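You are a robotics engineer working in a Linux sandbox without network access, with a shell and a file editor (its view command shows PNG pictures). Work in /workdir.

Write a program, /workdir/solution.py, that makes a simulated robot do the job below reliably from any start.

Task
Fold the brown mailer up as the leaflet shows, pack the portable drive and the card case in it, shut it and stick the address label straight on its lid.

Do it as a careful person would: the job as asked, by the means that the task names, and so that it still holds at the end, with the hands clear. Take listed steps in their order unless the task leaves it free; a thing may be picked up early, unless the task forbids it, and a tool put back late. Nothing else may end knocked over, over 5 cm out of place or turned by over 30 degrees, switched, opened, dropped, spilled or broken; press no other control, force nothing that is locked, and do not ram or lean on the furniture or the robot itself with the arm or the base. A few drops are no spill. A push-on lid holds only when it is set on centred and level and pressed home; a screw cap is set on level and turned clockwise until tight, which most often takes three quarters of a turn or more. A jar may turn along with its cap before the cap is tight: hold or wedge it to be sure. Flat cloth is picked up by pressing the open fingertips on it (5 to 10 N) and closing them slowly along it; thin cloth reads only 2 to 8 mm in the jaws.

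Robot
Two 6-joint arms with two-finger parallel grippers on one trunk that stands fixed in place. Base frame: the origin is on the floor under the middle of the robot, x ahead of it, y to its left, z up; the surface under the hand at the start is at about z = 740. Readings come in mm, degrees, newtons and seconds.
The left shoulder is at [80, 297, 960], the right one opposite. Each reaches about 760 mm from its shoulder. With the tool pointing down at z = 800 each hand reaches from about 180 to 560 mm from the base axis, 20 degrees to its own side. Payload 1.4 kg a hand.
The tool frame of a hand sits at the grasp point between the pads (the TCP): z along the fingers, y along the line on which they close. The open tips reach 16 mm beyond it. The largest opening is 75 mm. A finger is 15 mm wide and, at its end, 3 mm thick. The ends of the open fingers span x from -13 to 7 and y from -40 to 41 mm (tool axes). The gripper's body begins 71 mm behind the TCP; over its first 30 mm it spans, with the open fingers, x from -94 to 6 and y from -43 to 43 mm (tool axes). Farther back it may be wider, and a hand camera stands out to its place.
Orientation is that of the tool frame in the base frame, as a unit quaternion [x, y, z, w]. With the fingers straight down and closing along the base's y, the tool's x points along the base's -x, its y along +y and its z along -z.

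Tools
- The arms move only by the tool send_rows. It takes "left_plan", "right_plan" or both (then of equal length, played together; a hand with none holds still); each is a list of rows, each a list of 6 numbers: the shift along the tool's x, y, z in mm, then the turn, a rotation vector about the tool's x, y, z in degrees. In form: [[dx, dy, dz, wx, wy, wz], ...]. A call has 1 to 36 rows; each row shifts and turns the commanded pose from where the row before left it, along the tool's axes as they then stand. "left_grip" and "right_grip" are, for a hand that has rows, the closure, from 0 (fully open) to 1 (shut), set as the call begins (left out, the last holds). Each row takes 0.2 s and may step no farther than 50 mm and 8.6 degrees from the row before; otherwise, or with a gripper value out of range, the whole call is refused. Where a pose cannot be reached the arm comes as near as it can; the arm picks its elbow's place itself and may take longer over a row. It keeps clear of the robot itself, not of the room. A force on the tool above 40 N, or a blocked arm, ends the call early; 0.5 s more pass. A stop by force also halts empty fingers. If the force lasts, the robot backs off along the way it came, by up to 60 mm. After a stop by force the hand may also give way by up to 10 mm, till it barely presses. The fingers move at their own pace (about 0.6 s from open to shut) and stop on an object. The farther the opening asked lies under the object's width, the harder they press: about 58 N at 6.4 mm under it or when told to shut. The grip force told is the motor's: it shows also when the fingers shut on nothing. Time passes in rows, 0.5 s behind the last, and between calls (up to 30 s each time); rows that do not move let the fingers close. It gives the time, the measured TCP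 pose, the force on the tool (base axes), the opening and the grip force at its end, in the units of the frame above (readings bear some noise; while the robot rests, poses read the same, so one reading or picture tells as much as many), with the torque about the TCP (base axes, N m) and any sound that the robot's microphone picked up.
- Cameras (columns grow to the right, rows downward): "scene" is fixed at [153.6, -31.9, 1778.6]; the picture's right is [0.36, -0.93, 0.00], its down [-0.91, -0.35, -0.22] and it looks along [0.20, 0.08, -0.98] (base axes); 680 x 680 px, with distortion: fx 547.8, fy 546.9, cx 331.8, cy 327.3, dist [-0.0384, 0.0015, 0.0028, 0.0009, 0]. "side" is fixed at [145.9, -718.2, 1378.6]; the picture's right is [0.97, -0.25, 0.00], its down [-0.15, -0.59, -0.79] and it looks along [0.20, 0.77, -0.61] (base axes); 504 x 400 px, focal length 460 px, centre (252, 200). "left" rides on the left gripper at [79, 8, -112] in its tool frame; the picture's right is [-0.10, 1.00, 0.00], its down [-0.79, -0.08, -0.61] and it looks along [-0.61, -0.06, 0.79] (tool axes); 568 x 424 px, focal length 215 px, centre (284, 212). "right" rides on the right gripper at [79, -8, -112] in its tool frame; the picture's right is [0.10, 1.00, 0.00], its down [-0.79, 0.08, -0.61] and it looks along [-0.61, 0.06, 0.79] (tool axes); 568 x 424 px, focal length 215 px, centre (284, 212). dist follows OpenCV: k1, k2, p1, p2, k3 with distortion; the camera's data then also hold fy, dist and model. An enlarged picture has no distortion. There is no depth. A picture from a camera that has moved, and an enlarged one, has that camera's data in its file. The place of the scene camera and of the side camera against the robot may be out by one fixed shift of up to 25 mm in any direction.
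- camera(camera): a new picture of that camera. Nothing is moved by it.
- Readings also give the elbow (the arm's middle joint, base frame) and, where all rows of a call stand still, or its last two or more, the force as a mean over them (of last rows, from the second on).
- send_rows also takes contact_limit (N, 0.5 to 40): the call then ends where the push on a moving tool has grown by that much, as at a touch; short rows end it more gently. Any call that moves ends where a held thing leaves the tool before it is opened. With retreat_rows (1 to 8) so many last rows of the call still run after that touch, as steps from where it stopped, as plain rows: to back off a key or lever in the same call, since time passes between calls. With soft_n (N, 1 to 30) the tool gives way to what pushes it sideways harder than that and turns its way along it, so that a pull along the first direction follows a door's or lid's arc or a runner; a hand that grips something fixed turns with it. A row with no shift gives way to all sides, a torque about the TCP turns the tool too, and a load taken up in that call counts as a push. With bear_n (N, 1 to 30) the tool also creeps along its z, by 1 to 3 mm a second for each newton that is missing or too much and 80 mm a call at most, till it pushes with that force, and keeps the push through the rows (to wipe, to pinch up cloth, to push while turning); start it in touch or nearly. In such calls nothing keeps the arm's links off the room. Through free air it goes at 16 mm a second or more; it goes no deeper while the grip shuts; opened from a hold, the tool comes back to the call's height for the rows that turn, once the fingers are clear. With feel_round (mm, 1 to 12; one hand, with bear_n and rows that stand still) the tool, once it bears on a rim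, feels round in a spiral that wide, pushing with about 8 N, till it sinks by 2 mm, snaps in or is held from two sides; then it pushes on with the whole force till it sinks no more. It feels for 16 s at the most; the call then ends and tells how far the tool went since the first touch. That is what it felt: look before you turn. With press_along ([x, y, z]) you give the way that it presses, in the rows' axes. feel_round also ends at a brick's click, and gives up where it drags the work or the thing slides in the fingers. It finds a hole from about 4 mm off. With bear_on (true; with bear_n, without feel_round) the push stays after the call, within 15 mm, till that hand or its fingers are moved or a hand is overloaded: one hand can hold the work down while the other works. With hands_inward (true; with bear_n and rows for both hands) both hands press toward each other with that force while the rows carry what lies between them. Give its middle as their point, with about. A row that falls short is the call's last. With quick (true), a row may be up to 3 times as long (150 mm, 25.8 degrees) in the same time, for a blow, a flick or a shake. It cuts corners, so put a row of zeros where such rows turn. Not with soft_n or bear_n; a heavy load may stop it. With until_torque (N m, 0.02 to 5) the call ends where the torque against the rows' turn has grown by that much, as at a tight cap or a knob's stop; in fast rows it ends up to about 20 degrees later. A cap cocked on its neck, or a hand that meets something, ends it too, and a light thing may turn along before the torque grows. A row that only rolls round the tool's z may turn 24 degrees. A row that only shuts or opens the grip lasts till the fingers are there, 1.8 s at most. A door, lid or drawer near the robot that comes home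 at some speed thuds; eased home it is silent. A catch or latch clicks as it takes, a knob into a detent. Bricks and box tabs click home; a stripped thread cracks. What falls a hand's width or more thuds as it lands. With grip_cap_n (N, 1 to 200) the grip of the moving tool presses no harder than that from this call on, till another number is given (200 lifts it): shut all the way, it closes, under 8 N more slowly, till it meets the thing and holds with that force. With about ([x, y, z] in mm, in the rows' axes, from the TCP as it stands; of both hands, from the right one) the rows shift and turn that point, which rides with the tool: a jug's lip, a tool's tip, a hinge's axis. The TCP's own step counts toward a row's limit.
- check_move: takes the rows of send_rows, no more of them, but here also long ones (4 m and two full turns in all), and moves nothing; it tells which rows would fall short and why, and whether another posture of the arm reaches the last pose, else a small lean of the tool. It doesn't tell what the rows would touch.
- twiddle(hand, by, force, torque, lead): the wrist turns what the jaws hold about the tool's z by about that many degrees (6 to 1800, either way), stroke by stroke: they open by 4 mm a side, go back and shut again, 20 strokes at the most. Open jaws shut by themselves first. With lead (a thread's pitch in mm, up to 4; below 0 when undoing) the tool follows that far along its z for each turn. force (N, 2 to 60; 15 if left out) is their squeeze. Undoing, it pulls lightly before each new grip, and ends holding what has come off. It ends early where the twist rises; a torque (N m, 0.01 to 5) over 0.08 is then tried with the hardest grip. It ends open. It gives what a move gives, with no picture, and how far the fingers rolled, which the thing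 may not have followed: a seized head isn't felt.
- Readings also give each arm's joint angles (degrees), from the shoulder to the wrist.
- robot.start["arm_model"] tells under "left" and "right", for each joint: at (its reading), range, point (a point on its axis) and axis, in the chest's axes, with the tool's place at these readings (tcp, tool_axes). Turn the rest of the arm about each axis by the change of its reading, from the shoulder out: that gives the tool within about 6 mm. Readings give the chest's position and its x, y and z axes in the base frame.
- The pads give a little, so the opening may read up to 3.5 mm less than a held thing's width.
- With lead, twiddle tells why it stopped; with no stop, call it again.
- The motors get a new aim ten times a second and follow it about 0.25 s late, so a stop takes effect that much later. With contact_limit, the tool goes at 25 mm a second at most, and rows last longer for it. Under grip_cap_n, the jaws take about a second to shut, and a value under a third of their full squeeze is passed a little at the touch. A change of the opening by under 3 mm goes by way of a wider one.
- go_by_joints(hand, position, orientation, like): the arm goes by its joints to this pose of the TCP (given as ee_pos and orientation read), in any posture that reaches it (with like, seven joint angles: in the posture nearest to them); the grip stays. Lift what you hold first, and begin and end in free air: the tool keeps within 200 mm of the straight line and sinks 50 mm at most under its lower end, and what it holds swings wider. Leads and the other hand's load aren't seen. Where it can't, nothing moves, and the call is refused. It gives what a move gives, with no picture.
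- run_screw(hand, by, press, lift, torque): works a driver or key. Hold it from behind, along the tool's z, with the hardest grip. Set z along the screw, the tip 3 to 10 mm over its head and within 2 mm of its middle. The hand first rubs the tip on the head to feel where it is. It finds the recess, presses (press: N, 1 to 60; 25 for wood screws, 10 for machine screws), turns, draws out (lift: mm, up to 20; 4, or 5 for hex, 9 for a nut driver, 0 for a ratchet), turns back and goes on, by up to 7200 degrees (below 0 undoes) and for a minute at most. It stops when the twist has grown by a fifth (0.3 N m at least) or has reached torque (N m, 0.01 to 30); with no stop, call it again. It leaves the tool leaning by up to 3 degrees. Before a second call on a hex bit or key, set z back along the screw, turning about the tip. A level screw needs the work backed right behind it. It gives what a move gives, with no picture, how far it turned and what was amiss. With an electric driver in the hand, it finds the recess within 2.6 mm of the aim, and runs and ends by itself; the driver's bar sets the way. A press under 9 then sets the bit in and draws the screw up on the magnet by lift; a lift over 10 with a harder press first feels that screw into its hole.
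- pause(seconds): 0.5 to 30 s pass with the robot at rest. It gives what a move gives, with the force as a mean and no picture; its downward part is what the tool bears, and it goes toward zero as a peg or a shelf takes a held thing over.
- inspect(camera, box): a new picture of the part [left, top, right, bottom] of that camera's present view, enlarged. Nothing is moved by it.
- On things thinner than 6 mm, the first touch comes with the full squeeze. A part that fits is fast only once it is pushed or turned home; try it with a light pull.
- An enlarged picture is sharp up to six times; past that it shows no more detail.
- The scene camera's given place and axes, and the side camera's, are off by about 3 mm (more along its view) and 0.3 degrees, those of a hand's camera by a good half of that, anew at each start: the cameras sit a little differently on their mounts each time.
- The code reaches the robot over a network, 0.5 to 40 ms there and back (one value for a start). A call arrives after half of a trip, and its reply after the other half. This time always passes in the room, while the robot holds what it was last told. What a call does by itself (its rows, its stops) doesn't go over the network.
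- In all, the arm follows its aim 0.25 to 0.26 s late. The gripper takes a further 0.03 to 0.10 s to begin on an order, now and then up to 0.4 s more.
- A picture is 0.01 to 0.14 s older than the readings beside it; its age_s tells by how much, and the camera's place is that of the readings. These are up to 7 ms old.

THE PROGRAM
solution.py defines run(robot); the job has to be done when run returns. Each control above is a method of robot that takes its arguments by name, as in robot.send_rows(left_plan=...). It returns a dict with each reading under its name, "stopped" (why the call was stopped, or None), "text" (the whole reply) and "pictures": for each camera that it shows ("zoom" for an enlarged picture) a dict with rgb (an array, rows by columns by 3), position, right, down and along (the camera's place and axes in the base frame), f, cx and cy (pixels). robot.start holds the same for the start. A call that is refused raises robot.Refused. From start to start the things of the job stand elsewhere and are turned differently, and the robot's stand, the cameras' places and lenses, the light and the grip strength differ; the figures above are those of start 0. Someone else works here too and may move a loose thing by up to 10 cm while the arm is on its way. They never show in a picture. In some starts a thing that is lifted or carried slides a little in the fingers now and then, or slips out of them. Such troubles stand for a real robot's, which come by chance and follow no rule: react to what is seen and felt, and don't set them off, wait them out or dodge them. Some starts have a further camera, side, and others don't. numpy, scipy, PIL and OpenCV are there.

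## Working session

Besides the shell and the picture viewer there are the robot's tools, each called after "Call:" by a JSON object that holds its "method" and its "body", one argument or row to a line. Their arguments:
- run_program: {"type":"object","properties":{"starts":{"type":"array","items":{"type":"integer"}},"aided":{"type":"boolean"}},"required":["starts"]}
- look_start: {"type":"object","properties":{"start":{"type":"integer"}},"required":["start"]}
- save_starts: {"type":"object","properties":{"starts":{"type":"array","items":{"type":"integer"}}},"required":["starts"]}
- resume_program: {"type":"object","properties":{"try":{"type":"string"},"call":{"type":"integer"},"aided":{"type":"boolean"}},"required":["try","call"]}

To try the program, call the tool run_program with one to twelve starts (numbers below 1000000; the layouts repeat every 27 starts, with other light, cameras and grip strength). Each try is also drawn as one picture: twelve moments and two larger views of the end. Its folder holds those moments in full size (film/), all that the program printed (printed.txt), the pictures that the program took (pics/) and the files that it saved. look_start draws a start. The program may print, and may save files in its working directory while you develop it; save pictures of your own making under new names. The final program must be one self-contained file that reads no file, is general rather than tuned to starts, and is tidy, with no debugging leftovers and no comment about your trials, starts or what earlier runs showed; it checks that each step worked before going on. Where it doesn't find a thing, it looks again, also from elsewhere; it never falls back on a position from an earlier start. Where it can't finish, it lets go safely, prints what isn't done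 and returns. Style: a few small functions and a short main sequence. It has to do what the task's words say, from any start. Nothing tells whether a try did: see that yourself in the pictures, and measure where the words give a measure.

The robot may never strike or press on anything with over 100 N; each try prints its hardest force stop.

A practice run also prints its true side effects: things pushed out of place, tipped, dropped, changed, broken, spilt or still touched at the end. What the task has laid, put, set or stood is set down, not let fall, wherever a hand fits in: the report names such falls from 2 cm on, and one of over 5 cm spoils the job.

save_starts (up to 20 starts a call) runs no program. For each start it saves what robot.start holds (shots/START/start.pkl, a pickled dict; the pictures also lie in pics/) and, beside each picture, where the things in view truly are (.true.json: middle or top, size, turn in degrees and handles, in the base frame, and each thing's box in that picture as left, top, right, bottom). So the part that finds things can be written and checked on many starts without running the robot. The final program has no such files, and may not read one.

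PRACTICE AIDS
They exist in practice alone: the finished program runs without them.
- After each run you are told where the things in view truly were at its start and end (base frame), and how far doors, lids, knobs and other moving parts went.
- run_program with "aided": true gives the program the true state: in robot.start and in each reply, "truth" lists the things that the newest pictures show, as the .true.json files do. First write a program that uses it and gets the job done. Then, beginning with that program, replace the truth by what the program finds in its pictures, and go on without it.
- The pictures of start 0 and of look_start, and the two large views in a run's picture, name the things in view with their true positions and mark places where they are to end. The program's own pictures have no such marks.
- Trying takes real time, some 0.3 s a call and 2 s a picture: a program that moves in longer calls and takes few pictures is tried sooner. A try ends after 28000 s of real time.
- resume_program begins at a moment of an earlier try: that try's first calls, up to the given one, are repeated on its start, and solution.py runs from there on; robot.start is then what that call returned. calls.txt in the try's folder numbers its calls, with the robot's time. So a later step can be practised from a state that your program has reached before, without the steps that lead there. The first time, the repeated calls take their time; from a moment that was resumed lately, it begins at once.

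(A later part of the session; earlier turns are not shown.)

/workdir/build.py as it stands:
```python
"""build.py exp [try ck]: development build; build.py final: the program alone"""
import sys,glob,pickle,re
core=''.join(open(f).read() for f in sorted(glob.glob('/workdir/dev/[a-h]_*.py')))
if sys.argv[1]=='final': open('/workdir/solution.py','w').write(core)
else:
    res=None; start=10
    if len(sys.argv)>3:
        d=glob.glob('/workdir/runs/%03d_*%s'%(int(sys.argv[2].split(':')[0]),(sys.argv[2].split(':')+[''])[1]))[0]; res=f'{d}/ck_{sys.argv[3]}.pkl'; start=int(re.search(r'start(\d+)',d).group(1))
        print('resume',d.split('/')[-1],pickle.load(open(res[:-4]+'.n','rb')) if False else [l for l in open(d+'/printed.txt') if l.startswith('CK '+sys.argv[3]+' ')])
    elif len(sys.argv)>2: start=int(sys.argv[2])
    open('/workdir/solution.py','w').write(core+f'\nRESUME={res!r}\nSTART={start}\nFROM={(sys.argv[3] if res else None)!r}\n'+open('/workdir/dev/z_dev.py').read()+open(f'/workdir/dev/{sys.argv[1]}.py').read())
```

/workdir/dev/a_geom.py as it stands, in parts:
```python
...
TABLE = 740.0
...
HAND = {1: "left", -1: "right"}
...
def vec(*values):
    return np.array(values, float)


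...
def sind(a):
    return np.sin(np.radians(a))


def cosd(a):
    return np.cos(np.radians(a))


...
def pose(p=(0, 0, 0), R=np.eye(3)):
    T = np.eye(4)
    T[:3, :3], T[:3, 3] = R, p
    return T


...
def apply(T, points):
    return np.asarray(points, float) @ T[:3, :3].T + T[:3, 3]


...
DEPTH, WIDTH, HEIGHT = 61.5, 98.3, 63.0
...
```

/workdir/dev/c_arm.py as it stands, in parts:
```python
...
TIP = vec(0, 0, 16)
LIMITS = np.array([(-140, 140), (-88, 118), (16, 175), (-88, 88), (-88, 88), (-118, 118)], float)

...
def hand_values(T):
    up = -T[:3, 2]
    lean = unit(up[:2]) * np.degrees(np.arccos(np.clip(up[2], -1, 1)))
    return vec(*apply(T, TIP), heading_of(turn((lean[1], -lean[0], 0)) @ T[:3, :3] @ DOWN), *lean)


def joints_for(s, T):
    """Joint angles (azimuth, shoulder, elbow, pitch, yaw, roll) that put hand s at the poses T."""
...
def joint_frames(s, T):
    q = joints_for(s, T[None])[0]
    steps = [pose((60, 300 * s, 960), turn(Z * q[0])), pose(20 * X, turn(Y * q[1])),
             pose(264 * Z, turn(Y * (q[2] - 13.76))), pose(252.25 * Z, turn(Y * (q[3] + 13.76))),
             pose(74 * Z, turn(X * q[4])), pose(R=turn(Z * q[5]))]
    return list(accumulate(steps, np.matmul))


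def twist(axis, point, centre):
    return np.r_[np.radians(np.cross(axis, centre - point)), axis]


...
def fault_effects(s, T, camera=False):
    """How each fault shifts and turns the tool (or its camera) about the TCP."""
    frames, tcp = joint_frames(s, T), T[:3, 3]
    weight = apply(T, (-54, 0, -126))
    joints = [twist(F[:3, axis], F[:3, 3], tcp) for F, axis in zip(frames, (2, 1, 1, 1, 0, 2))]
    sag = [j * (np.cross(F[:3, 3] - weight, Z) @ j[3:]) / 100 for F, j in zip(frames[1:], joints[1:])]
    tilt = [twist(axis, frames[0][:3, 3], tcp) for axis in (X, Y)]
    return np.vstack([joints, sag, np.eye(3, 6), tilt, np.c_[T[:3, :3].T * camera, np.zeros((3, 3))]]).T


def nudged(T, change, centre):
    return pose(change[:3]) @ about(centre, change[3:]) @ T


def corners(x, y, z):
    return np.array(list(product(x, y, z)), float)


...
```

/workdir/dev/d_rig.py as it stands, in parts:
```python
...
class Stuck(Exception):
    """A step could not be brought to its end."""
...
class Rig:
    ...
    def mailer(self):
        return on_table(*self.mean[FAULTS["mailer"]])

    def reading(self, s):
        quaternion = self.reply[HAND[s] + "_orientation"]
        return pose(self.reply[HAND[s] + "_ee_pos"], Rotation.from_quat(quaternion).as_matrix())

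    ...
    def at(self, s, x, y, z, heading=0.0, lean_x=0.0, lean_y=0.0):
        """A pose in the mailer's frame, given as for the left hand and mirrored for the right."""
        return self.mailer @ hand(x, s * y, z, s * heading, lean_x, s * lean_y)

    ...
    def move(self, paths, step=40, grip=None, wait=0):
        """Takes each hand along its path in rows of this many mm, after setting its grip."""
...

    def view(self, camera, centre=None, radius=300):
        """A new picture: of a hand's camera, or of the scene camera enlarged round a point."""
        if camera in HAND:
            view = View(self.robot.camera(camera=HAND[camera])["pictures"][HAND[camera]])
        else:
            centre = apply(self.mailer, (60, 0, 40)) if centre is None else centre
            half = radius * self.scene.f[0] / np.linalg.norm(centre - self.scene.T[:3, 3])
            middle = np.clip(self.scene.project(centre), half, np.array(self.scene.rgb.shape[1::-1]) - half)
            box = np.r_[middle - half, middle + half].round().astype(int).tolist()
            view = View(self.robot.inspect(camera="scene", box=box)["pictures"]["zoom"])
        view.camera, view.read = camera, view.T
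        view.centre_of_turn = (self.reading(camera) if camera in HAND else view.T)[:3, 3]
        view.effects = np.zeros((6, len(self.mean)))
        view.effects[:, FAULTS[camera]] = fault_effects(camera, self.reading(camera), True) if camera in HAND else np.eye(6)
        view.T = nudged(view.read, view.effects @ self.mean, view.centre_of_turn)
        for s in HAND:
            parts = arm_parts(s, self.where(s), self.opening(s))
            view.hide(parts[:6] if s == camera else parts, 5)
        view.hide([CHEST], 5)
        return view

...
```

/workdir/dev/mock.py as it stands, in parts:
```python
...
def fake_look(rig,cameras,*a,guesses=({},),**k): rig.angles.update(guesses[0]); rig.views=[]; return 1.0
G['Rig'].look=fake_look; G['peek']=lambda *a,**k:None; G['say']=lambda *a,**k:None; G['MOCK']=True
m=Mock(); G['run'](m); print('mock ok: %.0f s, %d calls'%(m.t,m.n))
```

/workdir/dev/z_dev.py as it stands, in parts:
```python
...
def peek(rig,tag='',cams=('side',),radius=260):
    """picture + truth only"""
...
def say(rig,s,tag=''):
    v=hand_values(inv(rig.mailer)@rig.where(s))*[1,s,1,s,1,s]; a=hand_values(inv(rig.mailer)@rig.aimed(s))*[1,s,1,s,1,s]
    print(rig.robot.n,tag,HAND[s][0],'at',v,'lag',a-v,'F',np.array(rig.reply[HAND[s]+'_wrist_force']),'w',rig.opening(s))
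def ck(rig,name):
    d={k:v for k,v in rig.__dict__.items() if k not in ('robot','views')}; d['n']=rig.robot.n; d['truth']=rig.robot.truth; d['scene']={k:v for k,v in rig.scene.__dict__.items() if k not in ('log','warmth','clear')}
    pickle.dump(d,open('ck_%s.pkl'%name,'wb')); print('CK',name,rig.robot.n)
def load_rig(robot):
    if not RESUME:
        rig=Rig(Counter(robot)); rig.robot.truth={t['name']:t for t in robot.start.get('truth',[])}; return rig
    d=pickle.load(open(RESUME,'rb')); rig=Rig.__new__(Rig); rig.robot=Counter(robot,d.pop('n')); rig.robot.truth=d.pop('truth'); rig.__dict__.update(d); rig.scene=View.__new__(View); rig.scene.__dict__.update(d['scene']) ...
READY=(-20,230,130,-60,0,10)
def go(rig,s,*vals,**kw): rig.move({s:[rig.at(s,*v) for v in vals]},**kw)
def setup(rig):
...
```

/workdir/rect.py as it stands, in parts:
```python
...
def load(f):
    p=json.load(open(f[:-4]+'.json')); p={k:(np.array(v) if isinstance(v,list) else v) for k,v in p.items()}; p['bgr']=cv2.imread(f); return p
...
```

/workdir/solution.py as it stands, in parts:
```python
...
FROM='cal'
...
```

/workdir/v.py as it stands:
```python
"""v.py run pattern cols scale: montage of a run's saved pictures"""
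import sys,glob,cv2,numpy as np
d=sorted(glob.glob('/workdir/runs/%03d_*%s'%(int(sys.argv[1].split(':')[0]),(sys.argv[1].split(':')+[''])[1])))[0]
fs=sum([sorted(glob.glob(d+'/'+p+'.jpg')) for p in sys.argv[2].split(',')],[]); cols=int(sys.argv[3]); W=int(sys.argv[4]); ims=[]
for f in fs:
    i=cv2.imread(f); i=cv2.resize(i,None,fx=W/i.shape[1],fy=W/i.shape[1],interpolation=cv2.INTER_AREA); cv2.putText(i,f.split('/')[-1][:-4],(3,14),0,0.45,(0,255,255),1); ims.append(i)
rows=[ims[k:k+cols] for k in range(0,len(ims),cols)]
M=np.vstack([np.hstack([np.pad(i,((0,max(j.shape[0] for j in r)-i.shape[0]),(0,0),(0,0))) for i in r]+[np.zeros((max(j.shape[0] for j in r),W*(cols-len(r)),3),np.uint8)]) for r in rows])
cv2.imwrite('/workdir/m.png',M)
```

Call:
{"method": "resume_program", "body": {
  "try": "018_start10",
  "call": 20,
  "aided": true
}}

```text
start 10: the program crashed; ended at 42 s after 6 calls; force stops 1, the hardest at 45 N; side effects: rp box is still touched; picture: runs/022_start10/film.png
truly, at the start (base frame, mm): brown mailer middle [397.0, -44.0, 741.0], turned -90.0 degrees; portable drive middle [362.0, 283.0, 749.0], turned -15.0 degrees; brown mailer inside top [401.0, -44.0, 743.0], turned -90.0 degrees; card case middle [584.0, 210.0, 748.0], turned 147.0 degrees; address label middle [527.0, -394.0, 815.0], turned -88.0 degrees; brown mailer right front ear middle [304.0, -166.0, 741.0], turned to -0.0 degrees (shut 90.0, open 0.0); brown mailer front wall middle [304.0, -44.0, 741.0], turned to 0.0 degrees (shut 90.0, open 0.0); brown mailer right outer wall middle [396.0, -174.0, 741.0], turned to 0.0 degrees (shut 90.0, open 0.0); brown mailer right wall top middle [396.0, -209.0, 741.0], turned to 0.0 degrees (shut 90.0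, open 0.0); brown mailer right inner wall middle [395.0, -243.0, 741.0], turned to 0.0 degrees (shut 90.0, open 0.0); brown mailer right back ear middle [488.0, -167.0, 741.0], turned to 0.0 degrees (shut 90.0, open 0.0); brown mailer back wall middle [490.0, -45.0, 741.0], turned to -0.0 degrees (shut 90.0, open 0.0); brown mailer left front ear middle [306.0, 79.0, 741.0], turned to -0.0 degrees (shut 90.0, open 0.0); brown mailer left outer wall middle [397.0, 86.0, 741.0], turned to 0.0 degrees (shut 90.0, open 0.0); brown mailer left wall top middle [397.0, 121.0, 741.0], turned to 0.0 degrees (shut 90.0, open 0.0); brown mailer right lid wing middle [581.0, -156.0, 741.0], turned to 0.0 degrees (shut 90.0, open 0.0)
truly, at the end (base frame, mm): brown mailer middle [396.0, -44.0, 741.0], turned -90.0 degrees; portable drive middle [362.0, 283.0, 749.0], turned -15.0 degrees; brown mailer inside top [400.0, -44.0, 743.0], turned -90.0 degrees; card case middle [584.0, 210.0, 748.0], turned 147.0 degrees; address label middle [527.0, -394.0, 815.0], turned -88.0 degrees; brown mailer front wall middle [304.0, -43.0, 742.0], turned to 0.0 degrees (shut 90.0, open 0.0); brown mailer right outer wall middle [395.0, -174.0, 742.0], turned to 0.0 degrees (shut 90.0, open 0.0); brown mailer left front ear middle [305.0, 79.0, 742.0], turned to -0.0 degrees (shut 90.0, open 0.0); brown mailer back wall middle [489.0, -44.0, 741.0], turned to -0.0 degrees (shut 90.0, open 0.0); brown mailer right back ear middle [487.0, -167.0, 742.0], turned to 0.0 degrees (shut 90.0, open 0.0); brown mailer right wall top middle [395.0, -209.0, 742.0], turned to -0.0 degrees (shut 90.0, open 0.0); brown mailer right front ear middle [304.0, -166.0, 742.0], turned to 0.0 degrees (shut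 90.0, open 0.0); brown mailer right inner wall middle [395.0, -243.0, 742.0], turned to -0.0 degrees (shut 90.0, open 0.0); brown mailer left outer wall middle [397.0, 86.0, 741.0], turned to 0.0 degrees (shut 90.0, open 0.0); brown mailer lid middle [581.0, -45.0, 742.0], turned to 0.0 degrees (shut 90.0, open 0.0); brown mailer right lid wing middle [581.0, -156.0, 742.0], turned to 0.0 degrees (shut 90.0, open 0.0)
truly, parts that move: brown mailer right front ear turns from 90 (shut) to 0 (open) degrees: -0 at the start, -0 to -0 on the way, 0 at the end; brown mailer front wall turns from 90 (shut) to 0 (open) degrees: 0 at the start, 0 to 0 on the way, 0 at the end; brown mailer right outer wall turns from 90 (shut) to 0 (open) degrees: 0 at the start, 0 to 0 on the way, 0 at the end; brown mailer right wall top turns from 90 (shut) to 0 (open) degrees: 0 at the start, 0 to 0 on the way, -0 at the end; brown mailer right inner wall turns from 90 (shut) to 0 (open) degrees: 0 at the start, 0 to 0 on the way, -0 at the end; brown mailer right back ear turns from 90 (shut) to 0 (open) degrees: 0 at the start, 0 to 0 on the way, 0 at the end; brown mailer back wall turns from 90 (shut) to 0 (open) degrees: -0 at the start, -0 to -0 on the way, -0 at the end; brown mailer left front ear turns from 90 (shut) to 0 (open) degrees: -0 at the start, -0 to -0 on the way, -0 at the end
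24 land l at [-134.    47.1    1.6  -90.2  -22.2   14.3] lag [ 1.7 -2.1 -6.2  0.2  0.2  0.7] F [-12.6   5.3  30.1] w 0.2
25      box [395.9 -43.7  -0.3] true 396 -44 741 0 t0 
  TXT 26 stops so far: 1, the hardest at 45 N
  TXT 26 stopped in row 3 (left hand): the force on the tool passed its limit at 45 N (the readings are from after the stop); the commanded pose is now the measured one
Traceback (most recent call last):
  File "solution.py", line 603, in run
    rig.move({s:[P(0,32,-4)]},step=10); tr(rig,s,'push')
    ~~~~~~~~^^^^^^^^^^^^^^^^^^^^^^^^^^
  File "solution.py", line 452, in move
    raise Stuck(self.reply["stopped"] or "a hand fell short of its aim")
<run_path>.Stuck: stopped in row 3 (left hand): the force on the tool passed its limit at 45 N (the readings are from after the stop); the commanded pose is now the measured one
```

```bash
cd /workdir; python3 - <<'EOF'
p='dev/d_rig.py'; s=open(p).read()
s=s.replace('''    def view(self, camera,''','''    def touch(self, s, T, force, start=7.0):
        """Lowers the hand toward T, and past it, till it bears down with this force. Returns its height over T."""
        height = start
        while height > -25:
            self.move({s: [pose(height * Z) @ T]}, step=15)
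            missing = force - self.reply[HAND[s] + "_wrist_force"][2]
            if missing < 1:
                return height
            height -= np.clip(missing / 4, 1.5, 4)
        raise Stuck(f"the {HAND[s]} hand found nothing to bear on")

    def view(self, camera,''')
open(p,'w').write(s)
p='dev/mock.py'; s=open(p).read()
s=s.replace("G['Rig'].look=fake_look;","G['Rig'].touch=lambda rig,s,T,force,start=7:(rig.move({s:[T]}),0)[1]; G['Rig'].look=fake_look;")
open(p,'w').write(s)
EOF
cat > dev/x2.py <<'EOF'
def hold(rig,s,u,v,a=-60,lx=-10,ly=25):
    go(rig,s,(u,v,50,a,lx,ly),grip=1); print('hold',rig.touch(s,rig.at(s,u,v,3,a,lx,ly),24))
def tr(rig,s,tag,cam=None):
    if not globals().get('MOCK'): say(rig,s,tag); peek(rig,'   ',[cam or s])
def run(robot):
    rig=load_rig(robot)
    if not FROM: setup(rig); ck(rig,'cal')
    hold(rig,-1,20,40,-60,10,32); s=1; L=62.2
    def P(t,push,h=0,lean=-22): return rig.at(s,-DEPTH-L*cosd(t)-3+push,45,L*sind(t)+h,-90,lean,15)
    rig.move({s:[P(0,-6,90),P(0,-6,22)]},grip=1); h0=rig.touch(s,P(0,-6,2),7)+2; tr(rig,s,'land %.1f'%h0)
    rig.move({s:[P(0,32,h0+1)]},step=10); tr(rig,s,'push')
    rig.move({s:[P(0,32,h0+8)]},step=1.5); tr(rig,s,'h8')
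    for t in (15,25,35,45):
        rig.move({s:[P(t,34,h0+2)]},step=4); tr(rig,s,'t%d'%t)
    rig.move({s:[P(45,0),P(25,-8),P(12,-12)]},step=10); tr(rig,s,'free')
    def Q(t,push,r=50,lean=-22): return rig.at(s,-DEPTH-r*cosd(t)-3*sind(t)+push*sind(t),45,r*sind(t)-3*cosd(t),-90,lean,15)
    rig.move({s:[Q(10,10,62,-22),Q(30,12,58,-24),Q(50,14,54,-24),Q(70,14,52)]},step=8); tr(rig,s,'70')
    for t in (90,110,130,150,165,175):
        rig.move({s:[Q(t,14,50,min(-22+(t-70)/3,0))]},step=8); tr(rig,s,'%d'%t)
    rig.move({s:[Q(t,0,50,0) for t in (150,120,90,70)]},step=15); tr(rig,s,'free'); go(rig,1,READY); peek(rig,'',['scene'])
EOF
python3 build.py x2 18 cal && python3 dev/mock.py | tail -1
```

```text
resume 018_start10 ['CK cal 20\n']
mock ok: 28 s, 20 calls
```

Call:
{"method": "resume_program", "body": {
  "try": "018_start10",
  "call": 20,
  "aided": true
}}

```text
start 10: the program crashed; ended at 50 s after 18 calls; force stops 1, the hardest at 41 N; side effects: rp box is still touched; picture: runs/023_start10/film.png
truly, at the start (base frame, mm): brown mailer middle [397.0, -44.0, 741.0], turned -90.0 degrees; portable drive middle [362.0, 283.0, 749.0], turned -15.0 degrees; brown mailer inside top [401.0, -44.0, 743.0], turned -90.0 degrees; card case middle [584.0, 210.0, 748.0], turned 147.0 degrees; address label middle [527.0, -394.0, 815.0], turned -88.0 degrees; brown mailer right front ear middle [304.0, -166.0, 741.0], turned to -0.0 degrees (shut 90.0, open 0.0); brown mailer front wall middle [304.0, -44.0, 741.0], turned to 0.0 degrees (shut 90.0, open 0.0); brown mailer right outer wall middle [396.0, -174.0, 741.0], turned to 0.0 degrees (shut 90.0, open 0.0); brown mailer right wall top middle [396.0, -209.0, 741.0], turned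 to 0.0 degrees (shut 90.0, open 0.0); brown mailer right inner wall middle [395.0, -243.0, 741.0], turned to 0.0 degrees (shut 90.0, open 0.0); brown mailer right back ear middle [488.0, -167.0, 741.0], turned to 0.0 degrees (shut 90.0, open 0.0); brown mailer back wall middle [490.0, -45.0, 741.0], turned to -0.0 degrees (shut 90.0, open 0.0); brown mailer left front ear middle [306.0, 79.0, 741.0], turned to -0.0 degrees (shut 90.0, open 0.0); brown mailer left outer wall middle [397.0, 86.0, 741.0], turned to 0.0 degrees (shut 90.0, open 0.0); brown mailer left wall top middle [397.0, 121.0, 741.0], turned to 0.0 degrees (shut 90.0, open 0.0); brown mailer right lid wing middle [581.0, -156.0, 741.0], turned to 0.0 degrees (shut 90.0, open 0.0)
truly, at the end (base frame, mm): brown mailer middle [400.0, -42.0, 741.0], turned -93.0 degrees; portable drive middle [362.0, 283.0, 749.0], turned -15.0 degrees; brown mailer inside top [404.0, -42.0, 743.0], turned -93.0 degrees; card case middle [584.0, 210.0, 748.0], turned 147.0 degrees; address label middle [527.0, -394.0, 815.0], turned -88.0 degrees; brown mailer front wall middle [307.0, -38.0, 742.0], turned to 0.0 degrees (shut 90.0, open 0.0); brown mailer right outer wall middle [394.0, -172.0, 742.0], turned to 0.1 degrees (shut 90.0, open 0.0); brown mailer back wall middle [493.0, -46.0, 742.0], turned to -0.0 degrees (shut 90.0, open 0.0); brown mailer left front ear middle [313.0, 84.0, 742.0], turned to 0.0 degrees (shut 90.0, open 0.0); brown mailer right back ear middle [486.0, -168.0, 742.0], turned to 0.1 degrees (shut 90.0, open 0.0); brown mailer right wall top middle [392.0, -207.0, 742.0], turned to -0.0 degrees (shut 90.0, open 0.0); brown mailer right front ear middle [303.0, -160.0, 742.0], turned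 to 0.2 degrees (shut 90.0, open 0.0); brown mailer right inner wall middle [391.0, -241.0, 742.0], turned to -0.0 degrees (shut 90.0, open 0.0); brown mailer left outer wall middle [405.0, 88.0, 742.0], turned to 0.0 degrees (shut 90.0, open 0.0); brown mailer lid middle [584.0, -50.0, 742.0], turned to -0.0 degrees (shut 90.0, open 0.0); brown mailer right lid wing middle [580.0, -161.0, 742.0], turned to 0.0 degrees (shut 90.0, open 0.0)
truly, parts that move: brown mailer right front ear turns from 90 (shut) to 0 (open) degrees: -0 at the start, -0 to 0.2 on the way, 0.2 at the end; brown mailer front wall turns from 90 (shut) to 0 (open) degrees: 0 at the start, 0 to 0 on the way, 0 at the end; brown mailer right outer wall turns from 90 (shut) to 0 (open) degrees: 0 at the start, 0 to 0.1 on the way, 0.1 at the end; brown mailer right wall top turns from 90 (shut) to 0 (open) degrees: 0 at the start, 0 to 0 on the way, -0 at the end; brown mailer right inner wall turns from 90 (shut) to 0 (open) degrees: 0 at the start, 0 to 0 on the way, -0 at the end; brown mailer right back ear turns from 90 (shut) to 0 (open) degrees: 0 at the start, 0 to 0.1 on the way, 0.1 at the end; brown mailer back wall turns from 90 (shut) to 0 (open) degrees: -0 at the start, -0 to -0 on the way, -0 at the end; brown mailer left front ear turns from 90 (shut) to 0 (open) degrees: -0 at the start, -0 to -0 on the way, 0 at the end
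hold -16.525000000000002
36 land 2.6 l at [-132.9   46.7    3.5  -89.8  -21.8   14.5] lag [ 0.6 -1.7 -1.5 -0.2 -0.1  0.5] F [-2.1  3.   7.7] w 0.2
37      box [395.9 -43.7  -0.3] true 396 -44 741 0 t0 
  TXT 38 stops so far: 1, the hardest at 41 N
  TXT 38 stopped in row 4 (left hand): the force on the tool passed its limit at 41 N (the readings are from after the stop); the commanded pose is now the measured one
Traceback (most recent call last):
  File "solution.py", line 614, in run
    rig.move({s:[P(0,32,h0+1)]},step=10); tr(rig,s,'push')
    ~~~~~~~~^^^^^^^^^^^^^^^^^^^^^^^^^^^^
  File "solution.py", line 452, in move
    raise Stuck(self.reply["stopped"] or "a hand fell short of its aim")
<run_path>.Stuck: stopped in row 4 (left hand): the force on the tool passed its limit at 41 N (the readings are from after the stop); the commanded pose is now the measured one
```

```bash
cd /workdir; head -c 1200 runs/023*/calls.txt; echo; ls runs/023*; cat > dev/x2.py <<'EOF'
LOG=[]
def lg(rig,s): LOG.append((s,rig.aim[s].copy(),rig.reading(s),rig.reply[HAND[s]+'_wrist_force'],rig.reply[HAND[s]+'_wrist_torque'],rig.reply[HAND[s]+'_joint angles'])); pickle.dump(LOG,open('log.pkl','wb'))
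def run(robot):
    rig=load_rig(robot)
    for s,base in ((1,(-150,45,0,-90,-10,10)),(1,(120,200,0,0,0,0)),(-1,(140,190,0,-40,-15,10))):
        b=vec(*base); go(rig,s,b+[0,0,60,0,0,0],grip=1); lg(rig,s); b[2]=rig.touch(s,rig.at(s,*b),10); lg(rig,s)
        for d in ((0,0,-2),(10,0,-1),(-10,0,-3),(0,0,-2),(0,12,-3),(0,-12,-1),(0,0,-2),(0,0,-2,8),(0,0,-2,-8),(0,0,-4)):
            go(rig,s,b+np.r_[d,np.zeros(6-len(d))],step=8,wait=2); lg(rig,s)
        go(rig,s,b+[0,0,80,0,0,0],READY); lg(rig,s)
EOF
python3 build.py x2 18 cal && python3 dev/mock.py | tail -3
```

```text
1 2.6 s send_rows
2 2.6 s inspect
3 4.6 s send_rows
4 4.6 s camera
5 8.4 s send_rows
6 8.4 s camera
7 10.7 s send_rows
8 10.7 s camera
9 14.5 s send_rows
10 14.5 s camera
11 18.7 s send_rows
12 20.2 s send_rows
13 20.2 s camera
14 24.0 s send_rows
15 24.0 s camera
16 26.4 s send_rows
17 26.4 s camera
18 30.3 s send_rows
19 30.3 s camera
20 34.5 s send_rows
21 36.3 s send_rows
22 37.4 s send_rows
23 38.1 s send_rows
24 38.8 s send_rows
25 39.5 s send_rows
26 40.2 s send_rows
27 40.9 s send_rows
28 41.7 s send_rows
29 42.4 s send_rows
30 43.1 s send_rows
31 45.2 s send_rows
32 45.9 s send_rows
33 46.6 s send_rows
34 47.3 s send_rows
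35 48.0 s send_rows
36 48.8 s send_rows
37 48.8 s camera
38 50.2 s send_rows

calls.txt
film
film.png
pics
printed.txt
r037_1.jpg
solution.py
resume 018_start10 ['CK cal 20\n']
  NEAR go 590 {'slabl': 4}
  NEAR go 590 {'slabl': 10}
mock ok: 57 s, 39 calls
```

Call:
{"method": "resume_program", "body": {
  "try": "018_start10",
  "call": 20,
  "aided": false
}}

```text
start 10: the program crashed; ended at 48 s after 16 calls; force stops 0; side effects: none; picture: runs/024_start10/film.png
truly, at the start (base frame, mm): brown mailer middle [397.0, -44.0, 741.0], turned -90.0 degrees; portable drive middle [362.0, 283.0, 749.0], turned -15.0 degrees; brown mailer inside top [401.0, -44.0, 743.0], turned -90.0 degrees; card case middle [584.0, 210.0, 748.0], turned 147.0 degrees; address label middle [527.0, -394.0, 815.0], turned -88.0 degrees; brown mailer right front ear middle [304.0, -166.0, 741.0], turned to -0.0 degrees (shut 90.0, open 0.0); brown mailer front wall middle [304.0, -44.0, 741.0], turned to 0.0 degrees (shut 90.0, open 0.0); brown mailer right outer wall middle [396.0, -174.0, 741.0], turned to 0.0 degrees (shut 90.0, open 0.0); brown mailer right wall top middle [396.0, -209.0, 741.0], turned to 0.0 degrees (shut 90.0, open 0.0); brown mailer right inner wall middle [395.0, -243.0, 741.0], turned to 0.0 degrees (shut 90.0, open 0.0); brown mailer right back ear middle [488.0, -167.0, 741.0], turned to 0.0 degrees (shut 90.0, open 0.0); brown mailer back wall middle [490.0, -45.0, 741.0], turned to -0.0 degrees (shut 90.0, open 0.0); brown mailer left front ear middle [306.0, 79.0, 741.0], turned to -0.0 degrees (shut 90.0, open 0.0); brown mailer left outer wall middle [397.0, 86.0, 741.0], turned to 0.0 degrees (shut 90.0, open 0.0);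 brown mailer left wall top middle [397.0, 121.0, 741.0], turned to 0.0 degrees (shut 90.0, open 0.0); brown mailer right lid wing middle [581.0, -156.0, 741.0], turned to 0.0 degrees (shut 90.0, open 0.0)
truly, at the end (base frame, mm): brown mailer middle [397.0, -44.0, 741.0], turned -90.0 degrees; portable drive middle [362.0, 283.0, 749.0], turned -15.0 degrees; brown mailer inside top [401.0, -44.0, 743.0], turned -90.0 degrees; card case middle [584.0, 210.0, 748.0], turned 147.0 degrees; address label middle [527.0, -394.0, 815.0], turned -88.0 degrees; brown mailer front wall middle [304.0, -44.0, 741.0], turned to 0.0 degrees (shut 90.0, open 0.0); brown mailer left front ear middle [306.0, 79.0, 741.0], turned to -0.0 degrees (shut 90.0, open 0.0); brown mailer right inner wall middle [395.0, -243.0, 741.0], turned to 0.0 degrees (shut 90.0, open 0.0); brown mailer right wall top middle [396.0, -209.0, 741.0], turned to 0.0 degrees (shut 90.0, open 0.0); brown mailer left outer wall middle [397.0, 86.0, 741.0], turned to 0.0 degrees (shut 90.0, open 0.0); brown mailer right outer wall middle [396.0, -174.0, 741.0], turned to 0.0 degrees (shut 90.0, open 0.0); brown mailer right front ear middle [304.0, -166.0, 741.0], turned to -0.0 degrees (shut 90.0, open 0.0); brown mailer left wall top middle [397.0, 121.0, 741.0], turned to 0.0 degrees (shut 90.0, open 0.0); brown mailer left inner wall middle [398.0, 155.0, 741.0], turned to 0.0 degrees (shut 90.0, open 0.0); brown mailer right back ear middle [488.0, -167.0, 741.0], turned to 0.0 degrees (shut 90.0, open 0.0); brown mailer back wall middle [490.0, -45.0, 741.0], turned to -0.0 degrees (shut 90.0, open 0.0)
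truly, parts that move: brown mailer right front ear turns from 90 (shut) to 0 (open) degrees: -0 at the start, -0 to -0 on the way, -0 at the end; brown mailer front wall turns from 90 (shut) to 0 (open) degrees: 0 at the start, 0 to 0 on the way, 0 at the end; brown mailer right outer wall turns from 90 (shut) to 0 (open) degrees: 0 at the start, 0 to 0 on the way, 0 at the end; brown mailer right wall top turns from 90 (shut) to 0 (open) degrees: 0 at the start, 0 to 0 on the way, 0 at the end; brown mailer right inner wall turns from 90 (shut) to 0 (open) degrees: 0 at the start, 0 to 0 on the way, 0 at the end; brown mailer right back ear turns from 90 (shut) to 0 (open) degrees: 0 at the start, 0 to 0 on the way, 0 at the end; brown mailer back wall turns from 90 (shut) to 0 (open) degrees: -0 at the start, -0 to -0 on the way, -0 at the end; brown mailer left front ear turns from 90 (shut) to 0 (open) degrees: -0 at the start, -0 to -0 on the way, -0 at the end
Traceback (most recent call last):
  File "solution.py", line 609, in run
    b=vec(*base); go(rig,s,b+[0,0,60,0,0,0],grip=1); lg(rig,s); b[2]=rig.touch(s,rig.at(s,*b),10); lg(rig,s)
                                                                     ~~~~~~~~~^^^^^^^^^^^^^^^^^^^
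  File "solution.py", line 466, in touch
    raise Stuck(f"the {HAND[s]} hand found nothing to bear on")
<run_path>.Stuck: the left hand found nothing to bear on
```

```bash
cd /workdir; cat runs/024*/calls.txt | tail -17; cat > t.py <<'EOF'
import glob,pickle
for f in sorted(glob.glob('/workdir/dev/[a-h]_*.py'))+['/workdir/dev/util.py']: exec(open(f).read())
L=pickle.load(open(glob.glob('runs/024*/log.pkl')[0],'rb'))
for s,A,Rr,F,M,q in L:
    print(hand_values(Rr),hand_values(A)-hand_values(Rr),F,M,joints_for(s,A[None])[0]-joints_for(s,Rr[None])[0])
EOF
python3 t.py
```

```text
20 34.5 s send_rows
21 36.5 s send_rows
22 37.8 s send_rows
23 38.5 s send_rows
24 39.2 s send_rows
25 39.9 s send_rows
26 40.6 s send_rows
27 41.3 s send_rows
28 42.0 s send_rows
29 42.8 s send_rows
30 43.5 s send_rows
31 44.2 s send_rows
32 44.9 s send_rows
33 45.6 s send_rows
34 46.3 s send_rows
35 47.0 s send_rows
36 47.8 s send_rows
[242.6 -10.6 802.  -92.5 -10.   13.2] [-0.8 -0.2  2.2  0.1  0.  -0.1] [-0.4, -1.5, -0.6] [0.06, 0.01, -0.04] [-0.1 -0.3 -0.3  0.6 -0.  -0.3]
```

```bash
cd /workdir; cat tab.py | head -40; python3 v.py 23 'r*' 1 568
```

```text
import json,sys,pickle,numpy as np
for s in range(40):
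    seen={}
    for c in ['scene','side','left','right']:
        try:
            for t in json.load(open(f'shots/{s}/pics/000_{c}.true.json'))['things']:
                seen[t['name']]=t
        except FileNotFoundError: pass
    d=pickle.load(open(f'shots/{s}/start.pkl','rb'))
    o=f'{s:2d} '
    for n in ['brown mailer','portable drive','card case','address label']:
        t=seen.get(n)
        o+=(' | '+' '.join('%4d'%v for v in t['centre'])+' s'+','.join('%d'%v for v in t['size'])+' y%4d'%t['yaw']) if t else ' | -'
    print(o, d['pictures']['scene']['position'].round(), d['chest position'], [n for n in seen if 'brown mailer' not in n and n not in ('portable drive','card case','address label')])
```

View /workdir/m.png

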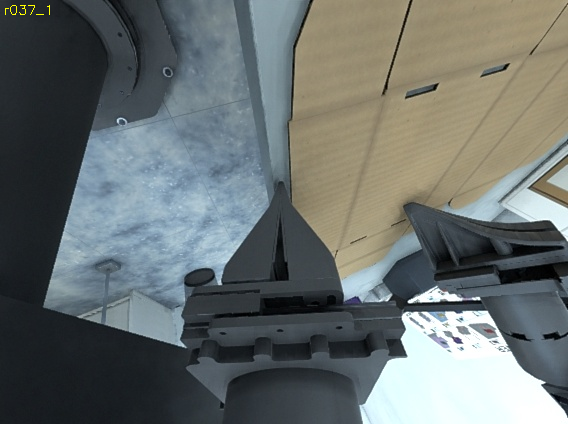

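```bash
cd /workdir; sed -i 's/(1,(-150,45,0,-90,-10,10)),(1,(120,200,0,0,0,0))/(1,(-100,190,0,-60,0,5)),(1,(120,200,0,0,0,0))/' dev/x2.py; python3 build.py x2 18 cal && python3 dev/mock.py | tail -3
```

```text
resume 018_start10 ['CK cal 20\n']
mock ok: 55 s, 39 calls
```

Call:
{"method": "resume_program", "body": {
  "try": "018_start10",
  "call": 20,
  "aided": false
}}

```text
start 10: the program ran to its end; ended at 108 s after 62 calls; force stops 0; side effects: none; picture: runs/025_start10/film.png
truly, at the start (base frame, mm): brown mailer middle [397.0, -44.0, 741.0], turned -90.0 degrees; portable drive middle [362.0, 283.0, 749.0], turned -15.0 degrees; brown mailer inside top [401.0, -44.0, 743.0], turned -90.0 degrees; card case middle [584.0, 210.0, 748.0], turned 147.0 degrees; address label middle [527.0, -394.0, 815.0], turned -88.0 degrees; brown mailer right front ear middle [304.0, -166.0, 741.0], turned to -0.0 degrees (shut 90.0, open 0.0); brown mailer front wall middle [304.0, -44.0, 741.0], turned to 0.0 degrees (shut 90.0, open 0.0); brown mailer right outer wall middle [396.0, -174.0, 741.0], turned to 0.0 degrees (shut 90.0, open 0.0); brown mailer right wall top middle [396.0, -209.0, 741.0], turned to 0.0 degrees (shut 90.0, open 0.0); brown mailer right inner wall middle [395.0, -243.0, 741.0], turned to 0.0 degrees (shut 90.0, open 0.0); brown mailer right back ear middle [488.0, -167.0, 741.0], turned to 0.0 degrees (shut 90.0, open 0.0); brown mailer back wall middle [490.0, -45.0, 741.0], turned to -0.0 degrees (shut 90.0, open 0.0); brown mailer left front ear middle [306.0, 79.0, 741.0], turned to -0.0 degrees (shut 90.0, open 0.0); brown mailer left outer wall middle [397.0, 86.0, 741.0], turned to 0.0 degrees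 (shut 90.0, open 0.0); brown mailer left wall top middle [397.0, 121.0, 741.0], turned to 0.0 degrees (shut 90.0, open 0.0); brown mailer right lid wing middle [581.0, -156.0, 741.0], turned to 0.0 degrees (shut 90.0, open 0.0)
truly, at the end (base frame, mm): brown mailer middle [397.0, -44.0, 741.0], turned -90.0 degrees; portable drive middle [362.0, 283.0, 749.0], turned -15.0 degrees; brown mailer inside top [401.0, -44.0, 743.0], turned -90.0 degrees; card case middle [584.0, 210.0, 748.0], turned 147.0 degrees; address label middle [527.0, -394.0, 815.0], turned -88.0 degrees; brown mailer left inner wall middle [398.0, 155.0, 741.0], turned to 0.0 degrees (shut 90.0, open 0.0); brown mailer right inner wall middle [395.0, -243.0, 741.0], turned to 0.0 degrees (shut 90.0, open 0.0); brown mailer left wall top middle [397.0, 121.0, 741.0], turned to 0.0 degrees (shut 90.0, open 0.0); brown mailer right wall top middle [396.0, -209.0, 741.0], turned to 0.0 degrees (shut 90.0, open 0.0); brown mailer left outer wall middle [397.0, 86.0, 741.0], turned to 0.0 degrees (shut 90.0, open 0.0); brown mailer right outer wall middle [396.0, -174.0, 741.0], turned to 0.0 degrees (shut 90.0, open 0.0); brown mailer left front ear middle [306.0, 79.0, 741.0], turned to -0.0 degrees (shut 90.0, open 0.0); brown mailer right front ear middle [304.0, -166.0, 741.0], turned to -0.0 degrees (shut 90.0, open 0.0); brown mailer left back ear middle [489.0, 78.0, 741.0], turned to 0.0 degrees (shut 90.0, open 0.0); brown mailer right back ear middle [488.0, -167.0, 741.0], turned to 0.0 degrees (shut 90.0, open 0.0); label feeder middle [565.0, -393.0, 777.0], turned -88.0 degrees
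truly, parts that move: brown mailer right front ear turns from 90 (shut) to 0 (open) degrees: -0 at the start, -0 to -0 on the way, -0 at the end; brown mailer front wall turns from 90 (shut) to 0 (open) degrees: 0 at the start, 0 to 0 on the way, 0 at the end; brown mailer right outer wall turns from 90 (shut) to 0 (open) degrees: 0 at the start, 0 to 0 on the way, 0 at the end; brown mailer right wall top turns from 90 (shut) to 0 (open) degrees: 0 at the start, 0 to 0 on the way, 0 at the end; brown mailer right inner wall turns from 90 (shut) to 0 (open) degrees: 0 at the start, 0 to 0 on the way, 0 at the end; brown mailer right back ear turns from 90 (shut) to 0 (open) degrees: 0 at the start, 0 to 0 on the way, 0 at the end; brown mailer back wall turns from 90 (shut) to 0 (open) degrees: -0 at the start, -0 to -0 on the way, -0 at the end; brown mailer left front ear turns from 90 (shut) to 0 (open) degrees: -0 at the start, -0 to -0 on the way, -0 at the end
```

```bash
cd /workdir; cat > t.py <<'EOF'
import glob,pickle
for f in sorted(glob.glob('/workdir/dev/[a-h]_*.py'))+['/workdir/dev/util.py']: exec(open(f).read())
L=pickle.load(open(glob.glob('runs/025*/log.pkl')[0],'rb')); T=[];D=[]
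for s,A,Rr,F,M,q in L:
    fr=joint_frames(s,Rr); J=np.array([np.r_[np.cross(f[:3,a],Rr[:3,3]-f[:3,3])/1000,f[:3,a]] for f,a in zip(fr,(2,1,1,1,0,2))])
    tau=-J@np.r_[F,M]; dq=joints_for(s,A[None])[0]-joints_for(s,Rr[None])[0]; T.append(tau); D.append(np.radians(dq))
    print(np.array(F),np.round(tau,2).tolist(),np.round(dq,2).tolist())
T=np.array(T);D=np.array(D)
for j in range(6): k=np.polyfit(D[:,j],T[:,j],1); print(j,k.round(2).tolist(),np.std(T[:,j]-np.polyval(k,D[:,j])).round(2))
EOF
python3 t.py
```

```text
[ 0.2 -0.9 -0.7] [0.22, -0.12, 0.1, 0.14, -0.1, -0.03] [-0.22, 0.22, -0.31, 0.44, -0.15, -0.62]
[-0.7 -0.1 13.1] [0.12, 3.3, 1.57, -0.46, 0.03, 0.08] [-0.04, 0.35, 0.26, -1.13, -0.05, 0.09]
[-0.3  0.  17.8] [0.04, 4.58, 2.32, -0.52, 0.05, 0.07] [-0.01, 0.5, 0.53, -1.78, -0.06, 0.11]
[-2.8 -0.3 11.1] [0.52, 2.39, 0.47, -0.95, -0.28, 0.16] [0.16, 0.43, 0.18, -2.81, -0.71, 0.8]
[ 0.9 -0.4 24. ] [-0.09, 6.38, 3.75, -0.23, 0.28, 0.03] [-0.02, 0.71, 0.39, -0.57, 1.23, 0.09]
[-0.9 -0.9 18.4] [0.39, 4.74, 2.41, -0.53, -0.03, 0.06] [0.04, 0.56, 0.46, -1.67, 0.42, 0.56]
[-0.5 -3.3 22.1] [0.89, 5.98, 3.66, -0.14, -0.5, 0.14] [0.18, 0.86, 0.44, -0.91, -1.99, 0.99]
[ 0.8  2.9 12.9] [-0.83, 3.14, 1.24, -0.66, 0.65, -0.07] [-0.17, 0.38, 0.07, -2.33, 2.06, -0.27]
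[ 1.1 -2.  22.1] [0.29, 6.13, 3.86, -0.1, 0.04, 0.05] [0.07, 0.51, 0.43, -1.7, 0.41, 0.43]
[ 1.4 -1.5 17.6] [0.15, 4.99, 3.27, 0.03, 0.02, 0.01] [-0.04, 0.87, 0.03, -1.22, 0.21, -0.56]
[ 0.4 -2.  18. ] [0.35, 4.95, 3.11, -0.08, -0.02, 0.1] [0.07, 0.5, 0.59, -1.94, 0.27, 0.94]
[ 1.2 -1.8 22.7] [0.27, 6.24, 3.89, -0.16, 0.06, 0.01] [0.01, 0.84, 0.48, -2.21, 0.27, -0.05]
[-2.6  0.3  0.6] [0.2, 0.02, -0.67, -0.62, -0.13, 0.1] [-0.24, 0.25, -0.31, -0.1, 0.4, -0.08]
[-1.9  0.7 -0.5] [-0.03, -0.5, -0.6, -0.46, 0.01, -0.03] [0.09, 0.64, -1.57, 1.09, -0.05, -0.35]
[ 0.9  0.  11.3] [-0.11, 5.42, 2.69, -0.14, -0.03, -0.02] [0.06, 1.06, -0.43, -0.72, 0.0, -0.16]
[ 3.5 -0.4 12.3] [-0.28, 6.35, 3.61, 0.39, -0.07, -0.04] [0.03, 1.34, -0.63, -0.77, -0.11, -0.19]
[-4.   0.2  7.7] [0.57, 2.78, 0.54, -1.23, -0.24, -0.05] [0.18, 1.97, -2.33, -1.24, -0.17, -0.05]
[ 3.9  0.1 15. ] [-0.63, 7.58, 4.33, 0.44, -0.02, 0.01] [-0.11, 1.41, -0.23, 0.61, -0.31, -0.53]
[-1.3  0.2 12.1] [0.17, 5.33, 2.21, -0.7, -0.19, -0.05] [0.11, 1.54, -1.03, -0.42, -0.19, -0.22]
[ 2.2 -3.8 12.8] [1.47, 6.58, 3.71, 0.39, -0.72, 0.15] [0.28, 1.05, 0.08, -0.78, -2.29, 0.23]
[-1.6  3.2  9.9] [-1.23, 4.11, 1.42, -0.91, 0.32, -0.12] [-0.17, 1.32, -0.81, -1.19, 1.66, -0.66]
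[ 3.2  0.1 13.5] [-0.49, 6.78, 3.7, 0.21, 0.01, -0.03] [0.16, 1.25, -0.48, -0.89, 0.12, -0.07]
[ 3.2  0.3 12.8] [-0.53, 6.51, 3.62, 0.31, 0.01, -0.07] [-0.06, 1.26, -0.45, -0.77, -0.44, -0.59]
[ 1.3 -0.6 12.1] [0.03, 5.93, 3.04, -0.02, -0.12, 0.08] [-0.01, 1.29, -0.52, -0.88, -0.36, 0.2]
[ 3.2 -1.2 14.3] [0.11, 7.29, 4.04, 0.33, -0.22, 0.03] [0.0, 1.3, -0.16, -1.31, -0.14, -0.33]
[ 1.7 -0.5  0.5] [-0.08, 0.28, 0.68, 0.42, 0.04, -0.02] [-0.2, 0.14, -0.33, 0.11, 0.04, 0.18]
[3.2 0.4 0. ] [0.02, 0.44, 1.03, 0.76, -0.03, 0.06] [0.01, 0.44, -0.7, 0.22, 0.13, -0.15]
[-3.1  0.3 13.3] [-0.32, 5.37, 2.09, -0.46, 0.12, -0.09] [0.12, 0.66, 0.39, -1.47, 0.1, 0.09]
[-1.6 -0.9 14.2] [0.29, 6.02, 2.77, -0.15, -0.12, 0.03] [0.13, 0.91, 0.35, -1.66, 0.09, -0.0]
[-5.6 -0.2 15.6] [-0.27, 5.87, 1.66, -1.2, 0.13, -0.13] [0.08, 0.83, 0.46, -3.73, 0.19, -0.12]
[ 0.  -1.8 16.3] [0.82, 7.29, 3.91, 0.43, -0.25, 0.09] [0.14, 0.85, 0.5, 0.26, 0.2, 0.07]
[-5.2 -0.2 14.6] [-0.22, 5.51, 1.62, -0.95, 0.11, -0.14] [0.04, 0.94, 0.34, -1.67, 0.07, -0.09]
[-2.5  0.9 16.7] [-0.56, 7.04, 3.16, -0.2, 0.31, -0.12] [-0.16, 0.93, 0.46, -1.45, 1.95, -1.1]
[-4.1 -2.1 13.4] [0.71, 5.19, 1.68, -0.73, -0.33, 0.01] [0.41, 1.1, -0.24, -1.4, -1.77, 0.59]
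[-2.4 -0.3 15.2] [-0.02, 6.4, 2.83, -0.21, 0.03, -0.03] [0.13, 1.09, 0.03, -1.31, -0.29, -0.48]
[-4.3 -1.3 14.7] [0.34, 5.7, 1.89, -0.82, -0.08, -0.05] [0.02, 0.98, 0.23, -1.49, -0.39, 0.4]
[-4.1 -0.9 14.8] [0.26, 5.77, 2.02, -0.68, -0.09, -0.17] [0.08, 1.07, 0.11, -1.34, 0.25, -0.86]
[-4.8 -0.1 14.8] [-0.23, 5.67, 1.8, -0.85, 0.07, -0.12] [0.08, 1.26, 0.05, -1.45, -0.06, 0.2]
[ 2.1 -0.1  0.1] [0.07, 0.21, 0.72, 0.53, -0.09, 0.09] [0.28, 0.35, -0.43, 0.04, -0.07, 0.19]
0 [114.3, -0.02] 0.4
1 [187.24, 1.86] 1.87
2 [52.24, 2.38] 1.21
3 [17.79, 0.08] 0.42
4 [13.65, -0.04] 0.11
5 [6.55, 0.0] 0.07
```

```bash
cd /workdir; python3 - <<'EOF'
p='dev/c_arm.py'; s=open(p).read()
s=s.replace('''def corners(x, y, z):''','''def give(s, T, force):
    """How far the command must lie beyond pose T (shift and turn) for the fingertips to push with this force."""
    joints = np.array([twist(F[:3, axis], F[:3, 3], apply(T, TIP)) for F, axis in zip(joint_frames(s, T), AXES)])
    return (joints[:, :3] @ force / STIFFNESS) @ joints


def corners(x, y, z):''')
s=s.replace("zip(frames, (2, 1, 1, 1, 0, 2))","zip(frames, AXES)")
s=s.replace('''LIMITS =''','''AXES = (2, 1, 1, 1, 0, 2)
STIFFNESS = vec(250, 450, 300, 18, 14, 7) * 1000 * np.radians(1) ** 2
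LIMITS =''')
open(p,'w').write(s)
p='dev/d_rig.py'; s=open(p).read()
a=s.index('    def touch('); b=s.index('    def view(self')
s=s[:a]+'''    def touch(self, s, T, start=7.0, lowest=-9.0):
        """Lowers the hand from above T till it bears on something. Returns the aim that just touches."""
        for height in np.arange(start, lowest, -2.0):
            self.move({s: [pose(height * Z) @ T]}, step=15)
            borne = self.reply[HAND[s] + "_wrist_force"][2]
            if borne > 4.5:
                return pose((height + give(s, T, borne * Z)[2]) * Z) @ T
        return pose(lowest * Z) @ T

    def pushing(self, s, T, force):
        """The aim that presses the fingertips, held at T, with this force (mailer's axes, mirrored for the right)."""
        return nudged(T, give(s, T, self.mailer[:3, :3] @ (vec(1, s, 1) * force)), apply(T, TIP))

'''+s[b:]
open(p,'w').write(s)
p='dev/mock.py'; s=open(p).read()
s=s.replace("lambda rig,s,T,force,start=7:(rig.move({s:[T]}),0)[1]","lambda rig,s,T,*a,**k:(rig.move({s:[T]}),T)[1]")
open(p,'w').write(s)
EOF
cat > dev/x2.py <<'EOF'
def hold(rig,s,u,v,a=-60,lx=-10,ly=25,F=24):
    go(rig,s,(u,v,50,a,lx,ly),grip=1); T=rig.touch(s,rig.at(s,u,v,3,a,lx,ly)); rig.move({s:[rig.pushing(s,T,(0,0,-F))]},step=10); say(rig,s,'hold')
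def tr(rig,s,tag,cam=None):
    if not globals().get('MOCK'): say(rig,s,tag); peek(rig,'   ',[cam or s])
def run(robot):
    rig=load_rig(robot)
    if not FROM: setup(rig); ck(rig,'cal')
    hold(rig,-1,20,30,-60,10,32); s=1; L=62.2
    def P(t,out,h=0,lean=-15): return rig.at(s,-DEPTH-L*cosd(t)-3-out,40,L*sind(t)+h,-90,lean,12)
    rig.move({s:[P(0,4,90),P(0,4,22)]},grip=1); h0=apply(rig.touch(s,P(0,4,2)),TIP)[2]-TABLE; tr(rig,s,'land %.1f'%h0)
    rig.move({s:[rig.pushing(s,P(0,0,h0),(10,0,-5))]},step=8); tr(rig,s,'push')
    rig.move({s:[rig.pushing(s,P(0,0,h0+4),(10,0,1))]},step=1.5); tr(rig,s,'h4')
    for t in (15,30,45):
        rig.move({s:[rig.pushing(s,P(t,0,h0),(11,0,-1))]},step=4); tr(rig,s,'t%d'%t)
    rig.move({s:[P(45,0),P(25,8),P(12,12)]},step=10); tr(rig,s,'free')
    def Q(t,r=50,lean=-22,f=0): return rig.pushing(s,rig.at(s,-DEPTH-r*cosd(t)-3*sind(t),40,r*sind(t)-3*cosd(t),-90,lean,12),(f*sind(t),0,f*cosd(t)))
    rig.move({s:[Q(8,56,-22),Q(30,52,-24,4),Q(50,50,-24,5),Q(70,50,-22,6)]},step=8); tr(rig,s,'70')
    for t in (90,110,130,150,165,175):
        rig.move({s:[Q(t,50,min(-22+(t-70)/3,0),7)]},step=8); tr(rig,s,'%d'%t)
    rig.move({s:[Q(t,50,0) for t in (150,120,90,70)]},step=15); tr(rig,s,'free'); go(rig,1,READY); peek(rig,'',['scene'])
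EOF
python3 build.py x2 18 cal && python3 dev/mock.py | tail -4
```

```text
resume 018_start10 ['CK cal 20\n']
mock ok: 30 s, 20 calls
```

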